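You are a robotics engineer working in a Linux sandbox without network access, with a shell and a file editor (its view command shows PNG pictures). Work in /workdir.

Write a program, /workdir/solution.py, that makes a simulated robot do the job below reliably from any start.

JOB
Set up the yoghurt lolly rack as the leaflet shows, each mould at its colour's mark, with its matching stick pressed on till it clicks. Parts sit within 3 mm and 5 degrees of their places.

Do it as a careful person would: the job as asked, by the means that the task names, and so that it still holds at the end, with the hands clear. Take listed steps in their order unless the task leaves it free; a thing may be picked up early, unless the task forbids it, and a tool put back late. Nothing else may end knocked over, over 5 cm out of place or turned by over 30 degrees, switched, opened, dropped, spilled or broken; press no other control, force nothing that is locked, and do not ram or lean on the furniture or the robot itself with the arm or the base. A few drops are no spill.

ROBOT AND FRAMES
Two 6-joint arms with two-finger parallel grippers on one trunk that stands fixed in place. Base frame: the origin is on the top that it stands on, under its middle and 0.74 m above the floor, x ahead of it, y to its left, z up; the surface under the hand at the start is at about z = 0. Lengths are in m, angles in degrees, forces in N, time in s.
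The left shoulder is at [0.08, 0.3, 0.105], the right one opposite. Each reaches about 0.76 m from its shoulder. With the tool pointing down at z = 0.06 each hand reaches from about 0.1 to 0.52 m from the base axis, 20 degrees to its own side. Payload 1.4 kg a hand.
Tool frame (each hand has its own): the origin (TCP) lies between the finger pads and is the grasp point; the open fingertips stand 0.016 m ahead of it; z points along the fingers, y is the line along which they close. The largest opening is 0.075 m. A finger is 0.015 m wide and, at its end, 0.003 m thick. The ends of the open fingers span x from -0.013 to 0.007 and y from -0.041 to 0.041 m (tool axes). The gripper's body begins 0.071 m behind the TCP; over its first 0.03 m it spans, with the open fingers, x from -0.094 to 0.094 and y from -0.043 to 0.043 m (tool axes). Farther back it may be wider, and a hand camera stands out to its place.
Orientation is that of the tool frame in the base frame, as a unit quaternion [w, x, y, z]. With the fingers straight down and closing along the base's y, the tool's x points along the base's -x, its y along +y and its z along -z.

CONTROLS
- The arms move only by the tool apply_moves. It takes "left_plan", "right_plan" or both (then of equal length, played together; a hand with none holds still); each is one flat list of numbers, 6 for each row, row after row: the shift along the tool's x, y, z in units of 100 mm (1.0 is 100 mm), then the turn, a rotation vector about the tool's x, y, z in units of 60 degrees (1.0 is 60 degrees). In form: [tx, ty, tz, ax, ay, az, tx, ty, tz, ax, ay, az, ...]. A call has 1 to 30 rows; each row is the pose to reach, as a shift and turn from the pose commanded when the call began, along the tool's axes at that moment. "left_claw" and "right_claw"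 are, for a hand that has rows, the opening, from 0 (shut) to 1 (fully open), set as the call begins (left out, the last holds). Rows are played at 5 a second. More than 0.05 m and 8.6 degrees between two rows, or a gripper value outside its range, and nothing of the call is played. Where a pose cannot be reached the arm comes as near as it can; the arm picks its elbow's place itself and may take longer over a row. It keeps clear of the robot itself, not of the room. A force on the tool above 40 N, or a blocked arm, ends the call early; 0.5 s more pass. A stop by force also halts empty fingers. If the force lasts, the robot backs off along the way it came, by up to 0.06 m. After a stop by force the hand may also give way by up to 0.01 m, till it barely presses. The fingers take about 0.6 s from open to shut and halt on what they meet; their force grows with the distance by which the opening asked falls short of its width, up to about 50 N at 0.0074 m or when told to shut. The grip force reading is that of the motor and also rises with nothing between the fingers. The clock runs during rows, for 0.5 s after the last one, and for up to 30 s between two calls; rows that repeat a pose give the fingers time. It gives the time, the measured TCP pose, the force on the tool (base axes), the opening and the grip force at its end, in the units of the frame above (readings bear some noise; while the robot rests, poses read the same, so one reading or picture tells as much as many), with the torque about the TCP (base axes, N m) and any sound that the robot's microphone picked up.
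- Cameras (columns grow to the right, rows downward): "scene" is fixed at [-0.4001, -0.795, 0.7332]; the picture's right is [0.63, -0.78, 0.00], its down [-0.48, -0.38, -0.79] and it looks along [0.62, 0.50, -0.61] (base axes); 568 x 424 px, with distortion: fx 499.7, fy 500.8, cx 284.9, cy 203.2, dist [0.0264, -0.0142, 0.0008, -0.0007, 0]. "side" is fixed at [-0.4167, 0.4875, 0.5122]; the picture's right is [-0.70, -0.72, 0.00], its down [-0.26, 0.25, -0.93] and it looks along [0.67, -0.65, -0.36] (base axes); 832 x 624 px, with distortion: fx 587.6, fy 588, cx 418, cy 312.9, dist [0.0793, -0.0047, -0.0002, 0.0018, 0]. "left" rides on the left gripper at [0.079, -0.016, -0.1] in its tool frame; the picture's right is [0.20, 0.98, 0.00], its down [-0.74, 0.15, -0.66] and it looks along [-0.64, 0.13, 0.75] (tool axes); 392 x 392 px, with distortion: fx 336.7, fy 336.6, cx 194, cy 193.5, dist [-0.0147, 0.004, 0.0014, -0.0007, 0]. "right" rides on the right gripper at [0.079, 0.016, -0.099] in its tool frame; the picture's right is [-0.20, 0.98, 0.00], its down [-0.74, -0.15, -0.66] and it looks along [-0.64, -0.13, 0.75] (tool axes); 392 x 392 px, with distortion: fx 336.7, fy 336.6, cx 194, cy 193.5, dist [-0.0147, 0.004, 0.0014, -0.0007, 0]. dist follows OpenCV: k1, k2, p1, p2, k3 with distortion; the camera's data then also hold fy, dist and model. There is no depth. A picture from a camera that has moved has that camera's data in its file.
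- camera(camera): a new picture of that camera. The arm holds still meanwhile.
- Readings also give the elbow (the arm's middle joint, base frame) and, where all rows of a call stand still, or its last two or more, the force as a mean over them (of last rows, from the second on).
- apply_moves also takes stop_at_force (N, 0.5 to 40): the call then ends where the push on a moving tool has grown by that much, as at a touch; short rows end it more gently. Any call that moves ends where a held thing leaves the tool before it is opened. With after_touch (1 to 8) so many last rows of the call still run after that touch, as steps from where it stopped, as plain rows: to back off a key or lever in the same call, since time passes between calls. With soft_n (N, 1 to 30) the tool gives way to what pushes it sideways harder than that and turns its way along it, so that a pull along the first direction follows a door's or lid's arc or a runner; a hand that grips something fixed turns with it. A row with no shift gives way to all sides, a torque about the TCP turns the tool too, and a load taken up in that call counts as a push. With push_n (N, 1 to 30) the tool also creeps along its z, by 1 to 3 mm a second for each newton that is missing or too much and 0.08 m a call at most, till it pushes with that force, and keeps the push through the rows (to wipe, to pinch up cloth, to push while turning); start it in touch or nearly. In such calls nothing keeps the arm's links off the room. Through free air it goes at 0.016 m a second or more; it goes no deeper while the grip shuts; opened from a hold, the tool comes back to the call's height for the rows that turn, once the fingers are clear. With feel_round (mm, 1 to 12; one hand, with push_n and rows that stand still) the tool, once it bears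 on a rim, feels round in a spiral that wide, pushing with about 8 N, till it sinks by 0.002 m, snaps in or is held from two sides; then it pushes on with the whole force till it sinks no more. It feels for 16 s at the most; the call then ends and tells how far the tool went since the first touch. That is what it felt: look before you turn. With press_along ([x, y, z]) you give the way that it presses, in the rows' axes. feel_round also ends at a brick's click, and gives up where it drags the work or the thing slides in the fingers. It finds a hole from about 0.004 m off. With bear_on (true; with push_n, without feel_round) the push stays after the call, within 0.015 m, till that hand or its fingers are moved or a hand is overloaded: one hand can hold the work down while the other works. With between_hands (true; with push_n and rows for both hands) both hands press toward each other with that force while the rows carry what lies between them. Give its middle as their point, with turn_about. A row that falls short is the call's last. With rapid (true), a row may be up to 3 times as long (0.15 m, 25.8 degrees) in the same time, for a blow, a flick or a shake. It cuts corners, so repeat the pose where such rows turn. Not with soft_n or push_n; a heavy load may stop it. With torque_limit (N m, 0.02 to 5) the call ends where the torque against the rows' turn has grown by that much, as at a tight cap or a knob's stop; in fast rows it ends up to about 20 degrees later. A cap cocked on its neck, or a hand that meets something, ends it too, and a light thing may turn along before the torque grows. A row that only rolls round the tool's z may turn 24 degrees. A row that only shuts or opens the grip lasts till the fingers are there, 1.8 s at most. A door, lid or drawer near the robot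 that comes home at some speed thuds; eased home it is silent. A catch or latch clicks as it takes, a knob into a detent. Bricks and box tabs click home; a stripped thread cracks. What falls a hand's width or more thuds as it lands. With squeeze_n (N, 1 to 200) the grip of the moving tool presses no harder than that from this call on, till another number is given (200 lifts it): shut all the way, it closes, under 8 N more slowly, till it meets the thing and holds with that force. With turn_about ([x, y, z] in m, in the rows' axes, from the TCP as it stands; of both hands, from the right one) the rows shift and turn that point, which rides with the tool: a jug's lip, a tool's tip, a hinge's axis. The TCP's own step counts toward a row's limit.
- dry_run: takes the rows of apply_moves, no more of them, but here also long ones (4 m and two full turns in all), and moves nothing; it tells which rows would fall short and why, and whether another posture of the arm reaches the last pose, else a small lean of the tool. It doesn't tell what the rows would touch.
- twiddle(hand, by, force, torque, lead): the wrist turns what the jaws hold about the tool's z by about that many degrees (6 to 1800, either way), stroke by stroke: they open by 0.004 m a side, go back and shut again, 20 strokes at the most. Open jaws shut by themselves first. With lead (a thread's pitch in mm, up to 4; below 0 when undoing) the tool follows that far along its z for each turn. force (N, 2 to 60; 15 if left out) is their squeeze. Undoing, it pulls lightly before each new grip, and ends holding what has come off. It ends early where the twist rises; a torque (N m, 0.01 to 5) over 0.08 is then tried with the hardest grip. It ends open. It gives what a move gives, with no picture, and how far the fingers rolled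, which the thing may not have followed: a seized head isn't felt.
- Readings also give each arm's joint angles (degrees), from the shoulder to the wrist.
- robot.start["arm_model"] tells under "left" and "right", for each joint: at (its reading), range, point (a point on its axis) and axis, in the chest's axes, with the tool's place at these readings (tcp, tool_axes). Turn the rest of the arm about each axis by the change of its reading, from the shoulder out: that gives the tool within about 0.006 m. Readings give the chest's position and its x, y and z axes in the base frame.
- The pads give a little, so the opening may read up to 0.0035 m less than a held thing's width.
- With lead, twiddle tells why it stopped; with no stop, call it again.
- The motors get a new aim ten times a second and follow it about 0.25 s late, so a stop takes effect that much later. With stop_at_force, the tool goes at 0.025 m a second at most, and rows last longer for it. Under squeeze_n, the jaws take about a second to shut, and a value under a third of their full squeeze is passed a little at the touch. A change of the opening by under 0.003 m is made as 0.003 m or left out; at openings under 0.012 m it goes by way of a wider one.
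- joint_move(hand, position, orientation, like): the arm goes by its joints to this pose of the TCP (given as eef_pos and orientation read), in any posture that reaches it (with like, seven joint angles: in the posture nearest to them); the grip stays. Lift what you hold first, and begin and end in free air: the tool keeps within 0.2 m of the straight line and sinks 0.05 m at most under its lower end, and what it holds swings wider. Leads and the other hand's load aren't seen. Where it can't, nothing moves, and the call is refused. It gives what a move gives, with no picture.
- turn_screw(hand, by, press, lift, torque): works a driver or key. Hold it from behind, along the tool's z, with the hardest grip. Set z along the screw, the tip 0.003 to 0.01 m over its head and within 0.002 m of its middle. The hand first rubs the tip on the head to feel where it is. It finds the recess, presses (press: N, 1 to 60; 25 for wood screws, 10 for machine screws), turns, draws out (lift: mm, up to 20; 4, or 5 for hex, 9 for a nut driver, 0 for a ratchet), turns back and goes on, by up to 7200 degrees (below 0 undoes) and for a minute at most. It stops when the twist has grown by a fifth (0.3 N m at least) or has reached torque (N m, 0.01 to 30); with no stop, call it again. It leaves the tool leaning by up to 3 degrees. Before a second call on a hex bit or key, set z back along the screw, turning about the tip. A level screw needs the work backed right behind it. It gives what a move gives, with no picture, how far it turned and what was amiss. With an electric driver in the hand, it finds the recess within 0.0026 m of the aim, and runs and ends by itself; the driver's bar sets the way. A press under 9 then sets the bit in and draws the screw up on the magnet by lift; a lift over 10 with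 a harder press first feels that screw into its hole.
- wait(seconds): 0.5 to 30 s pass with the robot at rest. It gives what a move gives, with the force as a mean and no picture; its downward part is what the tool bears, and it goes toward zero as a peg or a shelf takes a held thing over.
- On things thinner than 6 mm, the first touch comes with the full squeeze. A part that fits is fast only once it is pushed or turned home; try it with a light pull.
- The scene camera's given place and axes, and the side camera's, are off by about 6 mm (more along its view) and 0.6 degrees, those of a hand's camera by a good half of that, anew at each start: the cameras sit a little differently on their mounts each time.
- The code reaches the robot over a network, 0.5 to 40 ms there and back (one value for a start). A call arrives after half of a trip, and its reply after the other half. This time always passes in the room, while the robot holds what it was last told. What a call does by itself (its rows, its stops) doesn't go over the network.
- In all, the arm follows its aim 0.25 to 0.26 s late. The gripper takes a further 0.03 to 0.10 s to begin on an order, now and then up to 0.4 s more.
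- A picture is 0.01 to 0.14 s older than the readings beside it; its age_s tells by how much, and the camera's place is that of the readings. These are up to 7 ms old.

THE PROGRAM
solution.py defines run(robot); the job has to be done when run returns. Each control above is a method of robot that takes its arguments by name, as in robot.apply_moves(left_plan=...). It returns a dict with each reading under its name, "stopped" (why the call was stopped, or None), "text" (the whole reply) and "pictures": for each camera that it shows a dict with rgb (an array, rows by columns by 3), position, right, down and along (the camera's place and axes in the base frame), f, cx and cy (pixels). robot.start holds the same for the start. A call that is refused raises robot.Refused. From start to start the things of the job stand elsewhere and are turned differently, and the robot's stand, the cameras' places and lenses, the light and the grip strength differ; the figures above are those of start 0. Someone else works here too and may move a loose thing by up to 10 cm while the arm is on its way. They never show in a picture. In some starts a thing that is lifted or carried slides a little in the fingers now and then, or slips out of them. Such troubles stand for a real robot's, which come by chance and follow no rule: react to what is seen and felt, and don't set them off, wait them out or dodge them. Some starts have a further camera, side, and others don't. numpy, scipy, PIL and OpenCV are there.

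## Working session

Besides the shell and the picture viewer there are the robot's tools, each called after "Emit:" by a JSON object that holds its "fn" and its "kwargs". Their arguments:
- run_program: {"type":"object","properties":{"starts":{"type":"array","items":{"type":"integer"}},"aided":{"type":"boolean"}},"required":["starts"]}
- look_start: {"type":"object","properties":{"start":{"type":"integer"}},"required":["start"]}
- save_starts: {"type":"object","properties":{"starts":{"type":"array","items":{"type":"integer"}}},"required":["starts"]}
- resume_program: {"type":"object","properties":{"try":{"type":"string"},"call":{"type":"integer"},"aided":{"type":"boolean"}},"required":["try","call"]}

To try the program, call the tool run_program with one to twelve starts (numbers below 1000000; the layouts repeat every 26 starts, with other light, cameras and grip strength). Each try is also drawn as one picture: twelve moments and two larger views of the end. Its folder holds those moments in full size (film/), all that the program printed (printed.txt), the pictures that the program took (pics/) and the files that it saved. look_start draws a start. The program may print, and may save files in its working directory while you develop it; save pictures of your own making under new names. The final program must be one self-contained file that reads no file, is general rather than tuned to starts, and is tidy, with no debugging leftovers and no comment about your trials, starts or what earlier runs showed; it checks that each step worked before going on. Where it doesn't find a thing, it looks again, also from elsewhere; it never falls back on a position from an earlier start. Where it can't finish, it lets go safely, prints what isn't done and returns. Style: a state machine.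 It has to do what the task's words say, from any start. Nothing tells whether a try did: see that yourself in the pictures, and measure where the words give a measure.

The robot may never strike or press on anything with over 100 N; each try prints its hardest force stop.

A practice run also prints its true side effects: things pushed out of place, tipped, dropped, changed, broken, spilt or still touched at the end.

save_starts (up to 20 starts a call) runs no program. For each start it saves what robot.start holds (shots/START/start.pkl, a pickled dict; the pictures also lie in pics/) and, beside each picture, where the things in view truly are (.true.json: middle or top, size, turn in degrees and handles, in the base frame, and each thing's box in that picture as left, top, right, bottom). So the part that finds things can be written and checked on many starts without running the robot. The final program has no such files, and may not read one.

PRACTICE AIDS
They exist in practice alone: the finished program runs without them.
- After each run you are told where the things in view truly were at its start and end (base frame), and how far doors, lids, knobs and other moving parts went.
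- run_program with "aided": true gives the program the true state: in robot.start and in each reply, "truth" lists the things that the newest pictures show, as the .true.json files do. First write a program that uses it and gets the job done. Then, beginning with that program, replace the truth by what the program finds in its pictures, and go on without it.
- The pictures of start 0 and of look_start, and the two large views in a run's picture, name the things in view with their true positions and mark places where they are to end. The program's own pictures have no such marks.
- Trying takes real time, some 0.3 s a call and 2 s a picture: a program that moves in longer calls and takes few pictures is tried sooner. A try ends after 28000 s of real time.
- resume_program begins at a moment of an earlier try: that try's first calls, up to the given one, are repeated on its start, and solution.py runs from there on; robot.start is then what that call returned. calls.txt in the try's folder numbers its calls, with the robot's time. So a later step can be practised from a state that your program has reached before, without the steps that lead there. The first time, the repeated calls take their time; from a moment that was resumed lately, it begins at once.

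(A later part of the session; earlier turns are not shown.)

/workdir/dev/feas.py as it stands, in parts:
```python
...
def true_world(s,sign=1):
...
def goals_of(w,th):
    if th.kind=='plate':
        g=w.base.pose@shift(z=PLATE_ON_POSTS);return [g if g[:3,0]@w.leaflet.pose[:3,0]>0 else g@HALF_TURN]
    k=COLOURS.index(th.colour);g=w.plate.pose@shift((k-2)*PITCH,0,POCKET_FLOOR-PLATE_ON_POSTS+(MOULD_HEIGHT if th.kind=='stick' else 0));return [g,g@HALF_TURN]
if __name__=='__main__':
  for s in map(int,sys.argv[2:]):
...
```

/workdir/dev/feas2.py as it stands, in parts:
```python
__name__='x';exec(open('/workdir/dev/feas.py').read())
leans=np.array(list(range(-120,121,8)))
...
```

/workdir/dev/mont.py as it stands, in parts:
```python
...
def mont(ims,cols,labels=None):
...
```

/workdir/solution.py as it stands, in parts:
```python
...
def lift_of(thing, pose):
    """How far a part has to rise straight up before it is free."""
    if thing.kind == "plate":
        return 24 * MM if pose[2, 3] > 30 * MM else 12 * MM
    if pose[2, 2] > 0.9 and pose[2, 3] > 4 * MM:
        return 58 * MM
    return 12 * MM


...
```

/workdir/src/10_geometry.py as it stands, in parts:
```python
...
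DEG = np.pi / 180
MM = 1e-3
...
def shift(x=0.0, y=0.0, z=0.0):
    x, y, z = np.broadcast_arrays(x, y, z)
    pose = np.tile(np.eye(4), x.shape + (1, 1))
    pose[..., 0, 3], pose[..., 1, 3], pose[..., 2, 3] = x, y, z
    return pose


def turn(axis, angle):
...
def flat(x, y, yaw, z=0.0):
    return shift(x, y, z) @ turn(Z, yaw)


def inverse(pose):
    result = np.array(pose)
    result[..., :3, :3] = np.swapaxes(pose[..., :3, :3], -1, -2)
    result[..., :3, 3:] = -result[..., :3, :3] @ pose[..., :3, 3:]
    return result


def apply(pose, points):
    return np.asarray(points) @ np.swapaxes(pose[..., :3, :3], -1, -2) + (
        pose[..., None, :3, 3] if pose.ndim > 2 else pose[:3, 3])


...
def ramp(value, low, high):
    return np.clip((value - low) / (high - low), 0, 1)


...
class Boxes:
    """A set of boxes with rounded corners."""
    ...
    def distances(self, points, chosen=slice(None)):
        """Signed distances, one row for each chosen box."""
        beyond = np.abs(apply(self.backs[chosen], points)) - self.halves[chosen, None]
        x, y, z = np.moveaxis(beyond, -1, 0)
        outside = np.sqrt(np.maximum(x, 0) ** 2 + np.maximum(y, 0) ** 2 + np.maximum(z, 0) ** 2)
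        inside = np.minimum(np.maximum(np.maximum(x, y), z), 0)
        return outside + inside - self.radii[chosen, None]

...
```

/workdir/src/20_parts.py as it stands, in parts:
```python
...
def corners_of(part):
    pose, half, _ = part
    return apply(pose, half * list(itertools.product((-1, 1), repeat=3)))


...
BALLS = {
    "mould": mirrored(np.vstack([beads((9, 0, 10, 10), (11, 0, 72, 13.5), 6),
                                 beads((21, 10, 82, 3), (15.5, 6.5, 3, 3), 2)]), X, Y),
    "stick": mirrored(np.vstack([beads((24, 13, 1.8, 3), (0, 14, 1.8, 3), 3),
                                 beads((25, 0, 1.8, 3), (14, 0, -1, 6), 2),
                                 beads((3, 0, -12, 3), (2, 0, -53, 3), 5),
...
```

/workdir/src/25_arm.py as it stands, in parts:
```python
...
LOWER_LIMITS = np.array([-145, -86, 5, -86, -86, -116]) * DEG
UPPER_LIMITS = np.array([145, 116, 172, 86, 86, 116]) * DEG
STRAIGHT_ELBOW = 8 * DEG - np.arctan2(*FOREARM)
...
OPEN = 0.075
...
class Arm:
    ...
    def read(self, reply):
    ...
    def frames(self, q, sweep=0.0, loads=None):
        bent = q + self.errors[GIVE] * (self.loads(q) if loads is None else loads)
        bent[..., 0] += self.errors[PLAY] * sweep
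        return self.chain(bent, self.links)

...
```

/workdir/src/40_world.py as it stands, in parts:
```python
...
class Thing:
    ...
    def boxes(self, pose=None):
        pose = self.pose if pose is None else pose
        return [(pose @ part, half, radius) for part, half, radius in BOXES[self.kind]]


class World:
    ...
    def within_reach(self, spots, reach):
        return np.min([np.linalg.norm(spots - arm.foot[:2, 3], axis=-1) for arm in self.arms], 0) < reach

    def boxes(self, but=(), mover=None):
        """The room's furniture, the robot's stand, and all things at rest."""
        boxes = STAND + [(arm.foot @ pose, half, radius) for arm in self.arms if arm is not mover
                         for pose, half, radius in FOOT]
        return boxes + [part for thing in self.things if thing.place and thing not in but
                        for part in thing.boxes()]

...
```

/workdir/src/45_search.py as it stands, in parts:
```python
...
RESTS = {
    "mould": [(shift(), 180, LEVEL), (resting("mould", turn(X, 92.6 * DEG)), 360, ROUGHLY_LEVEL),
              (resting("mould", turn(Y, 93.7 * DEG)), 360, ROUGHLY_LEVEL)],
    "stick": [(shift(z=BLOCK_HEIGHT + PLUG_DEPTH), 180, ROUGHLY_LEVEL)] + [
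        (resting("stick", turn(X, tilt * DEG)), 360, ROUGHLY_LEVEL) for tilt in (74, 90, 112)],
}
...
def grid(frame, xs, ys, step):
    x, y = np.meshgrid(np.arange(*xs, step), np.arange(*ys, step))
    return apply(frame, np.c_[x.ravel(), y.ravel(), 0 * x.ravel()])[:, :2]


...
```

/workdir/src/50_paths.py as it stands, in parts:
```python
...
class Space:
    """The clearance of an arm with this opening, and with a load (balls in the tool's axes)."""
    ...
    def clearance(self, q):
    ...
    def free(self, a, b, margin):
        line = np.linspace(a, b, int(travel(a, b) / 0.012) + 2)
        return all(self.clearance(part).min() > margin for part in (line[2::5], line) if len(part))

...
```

```bash
cd /workdir && cat > src/55_grasps.py <<'E'


# --------------------------------------------------------------------------
# Grasps, and plans that bring a part to its goal, with stopovers if need be.
# --------------------------------------------------------------------------

APPROACH = 30 * MM  # the straight way in to a grasp, and out of it
OPEN_BY, RELEASE_BY = 14 * MM, 7 * MM
STOPOVER_COST = 3.0
HAND_EXTREMES = np.array([(0, 0, 15, 1), (79, 0, -99, 24), (-85, 0, -78, 11)]) * MM
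INSERTION = {"plate": 24 * MM, "mould": 59 * MM, "stick": 61 * MM}
ACROSS, ALONG, UPRIGHT = shift(), turn(Z, np.pi / 2), turn(X, np.pi / 2)  # how the jaws close

# The tool's pose in a part's axes, the width between the pads, a cost, and
# whether the grasp is fit to put the part into the rack.
GRASP = np.dtype([("pose", float, (4, 4)), ("width", float), ("cost", float), ("exact", bool)])


def grasps(point, jaws, width, depths, leans, cost=0.0, exact=True):
    """Grasps at a point, which lies so deep behind the fingertips, at any of these leans."""
    return np.array([
        (shift(*np.multiply(point, MM)) @ jaws @ turn(Y, np.pi + lean * DEG) @ turn(Z, flip)
         @ shift(z=(depth - 16) * MM), width * MM, cost + (depths[0] - depth) / 20 + exact * (lean / 50) ** 2, exact)
        for depth in depths for flip in (0, np.pi) for lean in leans], GRASP)


WIDE_LEANS, ALL_LEANS = range(-120, 121, 6), range(-180, 180, 8)
GRASPS = {
    "plate": np.concatenate([grasps((x, 0, 4), ACROSS, 58, [11], range(-40, 41, 8), abs(x) / 25)
                             for x in (0, -20, 20, -40, 40)]),
    "mould": np.concatenate([
        grasps((0, 0, 70), ACROSS, 26, [13], WIDE_LEANS), grasps((0, 0, 76), ACROSS, 27, [9], WIDE_LEANS, 0.3),
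        grasps((0, 0, 70), ALONG, 47, [13], WIDE_LEANS), grasps((0, 0, 76), ALONG, 48, [9], WIDE_LEANS, 0.3),
        grasps((0, 0, 50), ALONG, 44, [9], ALL_LEANS, 1, False),
        grasps((0, 0, 50), ACROSS, 24, [13], ALL_LEANS, 1, False)]),
    "stick": np.concatenate([
        grasps((0, 0, 24), ACROSS, 8, [13], WIDE_LEANS), grasps((0, 0, 29), ACROSS, 8, [7], WIDE_LEANS, 0.4),
        grasps((0, 0, 24), ALONG, 21, [13], WIDE_LEANS), grasps((0, 0, 28), ALONG, 21, [10, 6], WIDE_LEANS, 0.3),
        grasps((0, 0, 1.8), ALONG, 55.6, [10, 5], ALL_LEANS, 1, False),
        grasps((0, 0, -22), ALONG, 12, [7], ALL_LEANS, 1.5, False),
        *[grasps((x, 0, -1.4), UPRIGHT, 10, [3], ALL_LEANS, 2, False) for x in (-18, 18)]]),
}


def load_of(thing, grip):
    balls = BALLS[thing.kind]
    return np.c_[apply(grip, balls[:, :3]), balls[:, 3]]


def lift_of(thing, pose):
    """How far a part has to rise straight up before it is free."""
    if thing.kind == "plate":
        return 24 * MM if pose[2, 3] > 30 * MM else 12 * MM
    if pose[2, 2] > 0.9 and pose[2, 3] > 4 * MM:
        return INSERTION[thing.kind]
    return 12 * MM


class Planner:
    """Plans for one part. Costs are arrays with a row for each arm and a column for each grasp."""

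    def __init__(self, world, thing):
        self.world, self.thing, self.grasps = world, thing, GRASPS[thing.kind]
        if thing.holder:
            self.grasps = np.append(self.grasps, np.array((inverse(thing.grip), thing.width, 0, thing.exact), GRASP))
        self.none = np.full((len(world.arms), len(self.grasps)), np.inf)

    def costs(self, pose, rise, opening, before):
        """Adds what each grasp costs for the part at this pose; infinite where it cannot be done."""
        costs = self.none.copy()
        for arm, row, earlier in zip(self.world.arms, costs, before):
            chosen = np.flatnonzero(np.isfinite(earlier))
            tools = pose @ self.grasps["pose"][chosen]
            tools = np.stack([tools, tools @ shift(z=-APPROACH / 2), tools @ shift(z=-APPROACH),
                              shift(z=rise / 2) @ tools, shift(z=rise) @ tools], 1)
            q, possible = arm.angles(tools, 1)
            possible = possible.all(1) & (np.abs(q - q[:, :1]).max((1, 2)) < 1)
            widths = self.grasps["width"][chosen]
            for width in np.unique(widths[possible]):
                these = possible & (widths == width)
                entering = Space(self.world, arm, min(width + opening, OPEN), but=[self.thing],
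                                 more=self.thing.boxes(pose), alone=True)
                rising = Space(self.world, arm, width, but=[self.thing], alone=True)
                room = np.minimum(entering.clearance(q[these, :3].reshape(-1, 6)).reshape(-1, 3).min(1),
                                  rising.clearance(q[these, 3:].reshape(-1, 6)).reshape(-1, 2).min(1))
                slack = np.minimum(q[these] - LOWER_LIMITS, UPPER_LIMITS - q[these]).min((1, 2))
                slack = np.minimum(slack, q[these, :, 2].min(1) - STRAIGHT_ELBOW)
                row[chosen[these]] = np.where(room > 1 * MM, 2 * ramp(room, 3.5 * MM, 1 * MM)
                                              + 1.5 * ramp(slack, 8 * DEG, 0), np.inf)
        return costs + before

    def picks(self, pose, before):
        return self.costs(pose, lift_of(self.thing, pose), OPEN_BY, before)

    def placings(self, goal):
        before = np.where(self.grasps["exact"], self.grasps["cost"], self.none)
        return self.costs(goal, INSERTION[self.thing.kind], RELEASE_BY, before)

    def starts(self):
        """The grasps in which the part can leave where it is."""
        if not self.thing.holder:
            return self.picks(self.thing.pose, np.zeros_like(self.none))
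        costs = self.none.copy()
        costs[self.world.arms.index(self.thing.holder), -1] = 0
        return costs

    def free_spots(self):
        """Poses in which the part could rest on the table, and how cramped it is there."""
        world, (rest, span, _) = self.world, RESTS[self.thing.kind][self.thing.kind == "stick"]
        spots = grid(world.leaflet.pose, (-0.8, 0.8), (-0.5, 0.1), 0.035)
        spots = spots[(spots[:, 0] > 0.08) & world.within_reach(spots, 0.52)]
        room = Boxes(world.boxes([self.thing])).distances(np.c_[spots, np.full(len(spots), 0.01)]).min(0)
        least = 0.055 if self.thing.kind == "mould" else 0.07
        spots, room = spots[room > least], room[room > least]
        angles = np.arange(0, span, 20) * DEG
        poses = flat(spots[:, :1], spots[:, 1:], angles) @ rest
        return poses.reshape(-1, 4, 4), np.repeat(ramp(room, least + 0.05, least), len(angles))

    def bounds(self, poses, costs):
        """A quick lower bound on the cost of using any of the grasps at each of the poses."""
        best = np.full(len(poses), np.inf)
        heights = apply(poses[0] @ self.grasps["pose"], HAND_EXTREMES[:, :3])[..., 2] - HAND_EXTREMES[:, 3]
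        for arm, row in zip(self.world.arms, np.where(heights.min(1) > 2 * MM, costs, np.inf)):
            chosen = np.argsort(row)[:min(np.isfinite(row).sum(), 40)]
            _, possible = arm.angles(shift(z=0.02) @ poses[:, None] @ self.grasps["pose"][chosen], 0)
            best = np.minimum(best, np.where(possible, row[chosen], np.inf).min(1, initial=np.inf))
        return best

    def plan(self, goals, holders=()):
        """The next move of the cheapest plan: its cost, the arm, the grasp and where the part goes.

        `holders` are poses in which the part can be stood up, to be grasped anew.
        """
        starts = self.starts()
        moves = [(self.placings(goal), goal) for goal in goals]
        finals = np.min([costs for costs, _ in moves], 0)
        for pose in holders if (starts + finals).min() > STOPOVER_COST else ():
            moves.append((self.placings(pose) + self.picks(pose, finals).min() + STOPOVER_COST, pose))
        finals = np.min([costs for costs, _ in moves], 0)
        options = [(starts + costs, pose) for costs, pose in moves]
        if self.thing.kind != "plate" and (starts + finals).min() > 2 * STOPOVER_COST and np.isfinite(starts).any():
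            starts = starts + np.where(self.grasps["exact"], 0, self.grasps["cost"])
            poses, crowding = self.free_spots()
            detours = crowding + np.linalg.norm(poses[:, :3, 3] - goals[0][:3, 3], axis=1) + STOPOVER_COST
            limit = finals.min() + 4 * STOPOVER_COST
            bounds = self.bounds(poses, starts) + detours + np.minimum(self.bounds(poses, finals), limit)
            for index in np.argsort(bounds + 2 * np.random.default_rng(0).random(len(poses)))[:40]:
                onward = min(self.picks(poses[index], finals).min(), limit)
                options.append((self.picks(poses[index], starts) + detours[index] + onward, poses[index]))
        costs, pose = min(options, key=lambda option: option[0].min())
        arm, grasp = np.unravel_index(costs.argmin(), costs.shape)
        return costs.min(), self.world.arms[arm], self.grasps[grasp], pose
E
python - <<'E'
p='/workdir/dev/feas.py';s=open(p).read()
a=s.index("if __name__")
s=s[:a]+'''def hardness(w,th):
    P=Planner(w,th);steep=(P.grasps['pose'][:,2,2]>-.65)&(P.grasps['width']>.015)
    return min(P.placings(g)[:,steep].min() for g in goals_of(w,th))
if __name__=='__main__':
  for s in map(int,sys.argv[2:]):
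    w=true_world(s,int(sys.argv[1]));out=[];t0=time.time()
    for group in([w.plate],w.moulds,w.sticks):
        todo=list(group);fails=0;n={}
        if group is w.sticks:todo.sort(key=lambda t:(t.pose[2,2]>.9,-hardness(w,t)))
        while todo and fails<len(todo):
            th=todo[0];P=Planner(w,th);G=goals_of(w,th);H=[g for o in todo[1:] for g in goals_of(w,o)] if th.kind=='stick' else []
            cost,arm,g,to=P.plan(G,H);n[th]=n.get(th,0)+1
            if not np.isfinite(cost) or n[th]>4:todo.append(todo.pop(0));fails+=1;continue
            fails=0;home=any(np.allclose(to,x) for x in G)
            out.append(f"{th.kind[0]}{'' if th.pose[2,2]>.9 else '_'}{arm.side[0].upper()}{cost:.0f}{'' if home else '^' if to[2,3]>.05 else '>'}")
            th.place.pose=to
            if home:todo.pop(0)
        for th in todo:
            out+=[f'FAIL({th.kind} {th.pose[:3,3].round(2)} up{th.pose[2,2]:.1f} starts {np.isfinite(Planner(w,th).starts()).sum()})']
    print(s,'%.0fs'%(time.time()-t0),' '.join(o for o in out if not(o[0] in 'pm' and o[-1] in '012')),flush=True)
'''
open(p,'w').write(s)
E
(python dev/feas.py 1 $(seq 0 12) > tmp/f1.txt 2>&1 & python dev/feas.py 1 $(seq 13 25) > tmp/f2.txt 2>&1; wait); cat tmp/f1.txt tmp/f2.txt
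```

```text
0 7s s_R4> s_R1 s_R4> s_R1 s_R2 sR0 sR0
1 11s mR4> s_R5> s_R1 s_R4> s_L1 s_R4> s_R1 sR0 sR0
2 4s s_R3 s_R1 s_R4> s_R1 sR0 sR0
3 6s s_R4> s_R1 s_R4> s_R1 sR1 FAIL(stick [ 0.74 -0.29  0.06] up1.0 starts 0) FAIL(stick [ 0.75 -0.42  0.06] up1.0 starts 0)
4 4s s_R1 s_L4> s_L1 s_R1 sR0 sL4
5 2s s_R6^ sR0 s_R1 sR0 sR0 sR0
6 7s s_R6> s_R1 s_R4> s_R1 sR1 sR0 sR0
7 7s mL4> s_R5^ sR0 s_R5> s_R1 s_R3 sR0 FAIL(stick [ 0.49 -0.55  0.02] up-0.4 starts 0)
8 6s s_R7^ sR3 s_R1 s_R8> s_R1 sR4^ sR0 sR0
9 5s s_L2 s_L4> s_L1 sR4^ sL0 sL0 FAIL(stick [0.27 0.02 0.02] up-0.3 starts 0)
10 11s s_R9> s_R5^ sL2 s_R5> s_R1 s_R4> s_R0 s_R4> s_R1 sR0
11 3s s_R2 sR4^ sR0 sR0 FAIL(stick [ 0.75 -0.24  0.02] up0.0 starts 0) FAIL(stick [ 0.69 -0.51  0.02] up0.0 starts 0)
12 5s mR5> s_R4^ sR0 s_R6^ sR0 s_R3 sR2 sR0
13 8s s_R4> s_R1 s_R4> s_R1 sR1 FAIL(stick [ 0.72 -0.27  0.02] up0.0 starts 0) FAIL(stick [ 0.67 -0.46  0.06] up1.0 starts 1)
14 11s s_R4 s_R11> s_L6^ sL3 s_R4> s_L1 sR0 sR0
15 5s s_R4> s_R1 s_R5^ sL0 sR1 sR3 sR0
16 6s s_L5> s_L1 s_L8^ sL2 s_L6^ sL0 sL0 sR0
17 9s mR5> s_R4> s_R1 s_R4> s_R1 sR1 sR0 FAIL(stick [ 0.14 -0.49  0.06] up1.0 starts 101)
18 7s s_L4> s_L1 s_R6> s_L2 s_R6^ sL0 sR4^ sL0 sR0
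19 6s mR4> s_R4> s_R1 s_R5^ sR0 s_R4 s_R1 sR0
20 6s s_R7> s_R1 s_R7^ sR1 s_R2 sR0 sR0
21 7s mR4> s_R3 s_R4> s_L1 s_R5^ sR0 sR2 FAIL(stick [ 0.14 -0.34  0.06] up1.0 starts 0)
22 8s mL4> s_R4> s_L1 s_R5> s_R1 sR1 sR0 sR0
23 6s s_R9> s_L1 s_R4> s_R1 sR0 sR0 sR0
24 8s s_R5> s_R1 s_R5> s_R1 s_R4> s_R1 sR0 sR0
25 4s FAIL(mould [-0.02 -0.11  0.02] up-0.0 starts 10) s_R4 s_R2 sR0 sR1 FAIL(stick [ 0.59 -0.2   0.02] up0.0 starts 0)
```

```bash
cd /workdir && cat > dev/topmap.py <<'E'
def topmap(w,k=380):
    im=np.full((int(1.0*k),int(1.35*k),3),255,np.uint8);f=lambda P:np.round(np.c_[(.5-P[:,1])*k,(.88-P[:,0])*k]).astype(np.int32)
    pal=dict(pink=(180,105,255),orange=(0,128,255),yellow=(0,200,200),brown=(30,40,110),blue=(255,120,0))
    for th in w.things:
        if th.place:
            for i,b in enumerate(th.boxes()):
                if b[1].max()<1:cv2.polylines(im,[cv2.convexHull(f(corners_of(b)))],True,pal.get(th.colour,(90,90,90)),1)
    cv2.polylines(im,[f(apply(w.leaflet.pose,[(-1,.2,0),(1,.2,0)]))],False,0,2)
    for c,r in[((0,0),.052),((.08,.3),.042),((.08,-.3),.042),((.08,-.3),.66),((.08,.3),.66)]:cv2.circle(im,tuple(f(np.array([c]))[0].tolist()),int(r*k),(200,200,200),1)
    return im
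E
cat > dev/feas3.py <<'E'
__name__='x';exec(open('/workdir/dev/feas.py').read());exec(open('/workdir/dev/topmap.py').read())
ims=[];LL=[3,7,9,11,13,17,21,25]
for s in LL:
    w=true_world(s);ims.append(topmap(w))
    for th in w.sticks+w.moulds:
        P=Planner(w,th)
        if np.isfinite(P.starts()).sum()>12:continue
        for a in w.arms:
            tools=th.pose@P.grasps['pose'];q,ok=a.angles(tools,1);q2,ok2=a.angles(shift(z=lift_of(th,th.pose))@tools,1);q3,ok3=a.angles(tools@shift(z=-APPROACH),1)
            if not ok.any():continue
            room=np.array([Space(w,a,min(P.grasps['width'][i]+OPEN_BY,OPEN),but=[th],more=th.boxes(),alone=True).clearance(q[i][None])[0] for i in np.flatnonzero(ok)])
            i=np.flatnonzero(ok)[room.argmax()];S=Space(w,a,min(P.grasps['width'][i]+OPEN_BY,OPEN),but=[th],more=th.boxes(),alone=True);fr=a.frames(q[i]);D=[(d.min(),l,len(b),np.unravel_index(d.argmin(),d.shape)) for l,b in S.bodies for d in [S.boxes.distances(apply(fr[l],b[:,:3]))[:-2]-b[:,3]]]
            d=min(D);print(s,th.kind,th.pose[:3,3].round(2),a.side,'ik',ok.sum(),(ok&ok2).sum(),(ok&ok2&ok3).sum(),'free',(room>.001).sum(),'best',(room.max()*1000).round(1),'link',d[1:3],'box',(S.boxes.halves[d[3][0]]*2000).round(),(q[i]/DEG).round())
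cv2.imwrite('/workdir/tmp/a.png',mont(ims,3,LL))
E
rm -f tmp/*.png; python dev/feas3.py
```

```text
3 stick [ 0.74 -0.29  0.06] right ik 109 104 99 free 0 best -3.6 link (6, 1) box [150. 190.  56.] [ -5.  60.  38.  25. -28. -18.]
3 stick [ 0.75 -0.42  0.06] right ik 96 88 87 free 0 best -11.9 link (2, 6) box [56. 34.  4.] [-26.  89.  25. -25. -57.  90.]
7 stick [ 0.49 -0.55  0.02] right ik 88 57 26 free 4 best 6.8 link (6, 44) box [12.  3. 50.] [-25.  60.  33.  85.  -4. -85.]
9 stick [0.27 0.02 0.02] left ik 186 184 171 free 0 best 0.8 link (6, 44) box [21.  8. 36.] [-61. -10. 150. -10. -13.  10.]
9 stick [0.27 0.02 0.02] right ik 138 136 135 free 5 best 2.1 link (6, 44) box [21.  8. 36.] [ 77.  56.  61.  85.  37. -31.]
11 stick [ 0.75 -0.24  0.02] right ik 128 128 122 free 0 best -34.9 link (6, 25) box [6000. 6000.  100.] [ -2.  69.  80. -60. -49. -90.]
11 stick [ 0.69 -0.51  0.02] right ik 139 138 128 free 0 best -34.9 link (6, 25) box [6000. 6000.  100.] [-33.  72.  72. -55. -70. -90.]
13 stick [ 0.72 -0.27  0.02] right ik 142 140 131 free 0 best -26.4 link (6, 1) box [420.  40. 297.] [13. 73. 26. 35. 50. 38.]
13 stick [ 0.67 -0.46  0.06] right ik 122 114 113 free 3 best 6.9 link (6, 44) box [21.  8. 36.] [-23.  57.  38.  40. -36. -31.]
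21 stick [ 0.14 -0.34  0.06] left ik 84 82 80 free 11 best 6.9 link (6, 44) box [21.  8. 36.] [-80.  60.  29.  42.  12.  11.]
21 stick [ 0.14 -0.34  0.06] right ik 160 26 21 free 5 best 4.3 link (6, 44) box [56. 34.  4.] [-73.   7. 132.  86. -18.  17.]
21 mould [0.16 0.24 0.  ] left ik 145 133 97 free 12 best 6.7 link (6, 44) box [48. 27. 43.] [-74. -10. 134.  79. -18.  33.]
21 mould [0.16 0.24 0.  ] right ik 33 33 32 free 3 best 6.7 link (6, 44) box [48. 27. 43.] [81. 48. 46. 54.  6. 11.]
25 stick [ 0.59 -0.2   0.02] left ik 99 98 98 free 0 best -34.5 link (6, 1) box [6000. 6000.  100.] [-35.  75.  29.  15.  37.  20.]
25 stick [ 0.59 -0.2   0.02] right ik 52 52 38 free 0 best -3.0 link (6, 44) box [21.  8. 36.] [10. 57. 42. 56. -1. -3.]
25 mould [-0.02 -0.11  0.02] left ik 50 49 43 free 13 best 4.5 link (6, 44) box [6000. 6000.  100.] [-89.  50.  55.  72.  -3. -52.]
25 mould [-0.02 -0.11  0.02] right ik 170 165 157 free 8 best 4.5 link (6, 44) box [48. 27. 43.] [ 86. -39. 154.  45. -27. -54.]
```

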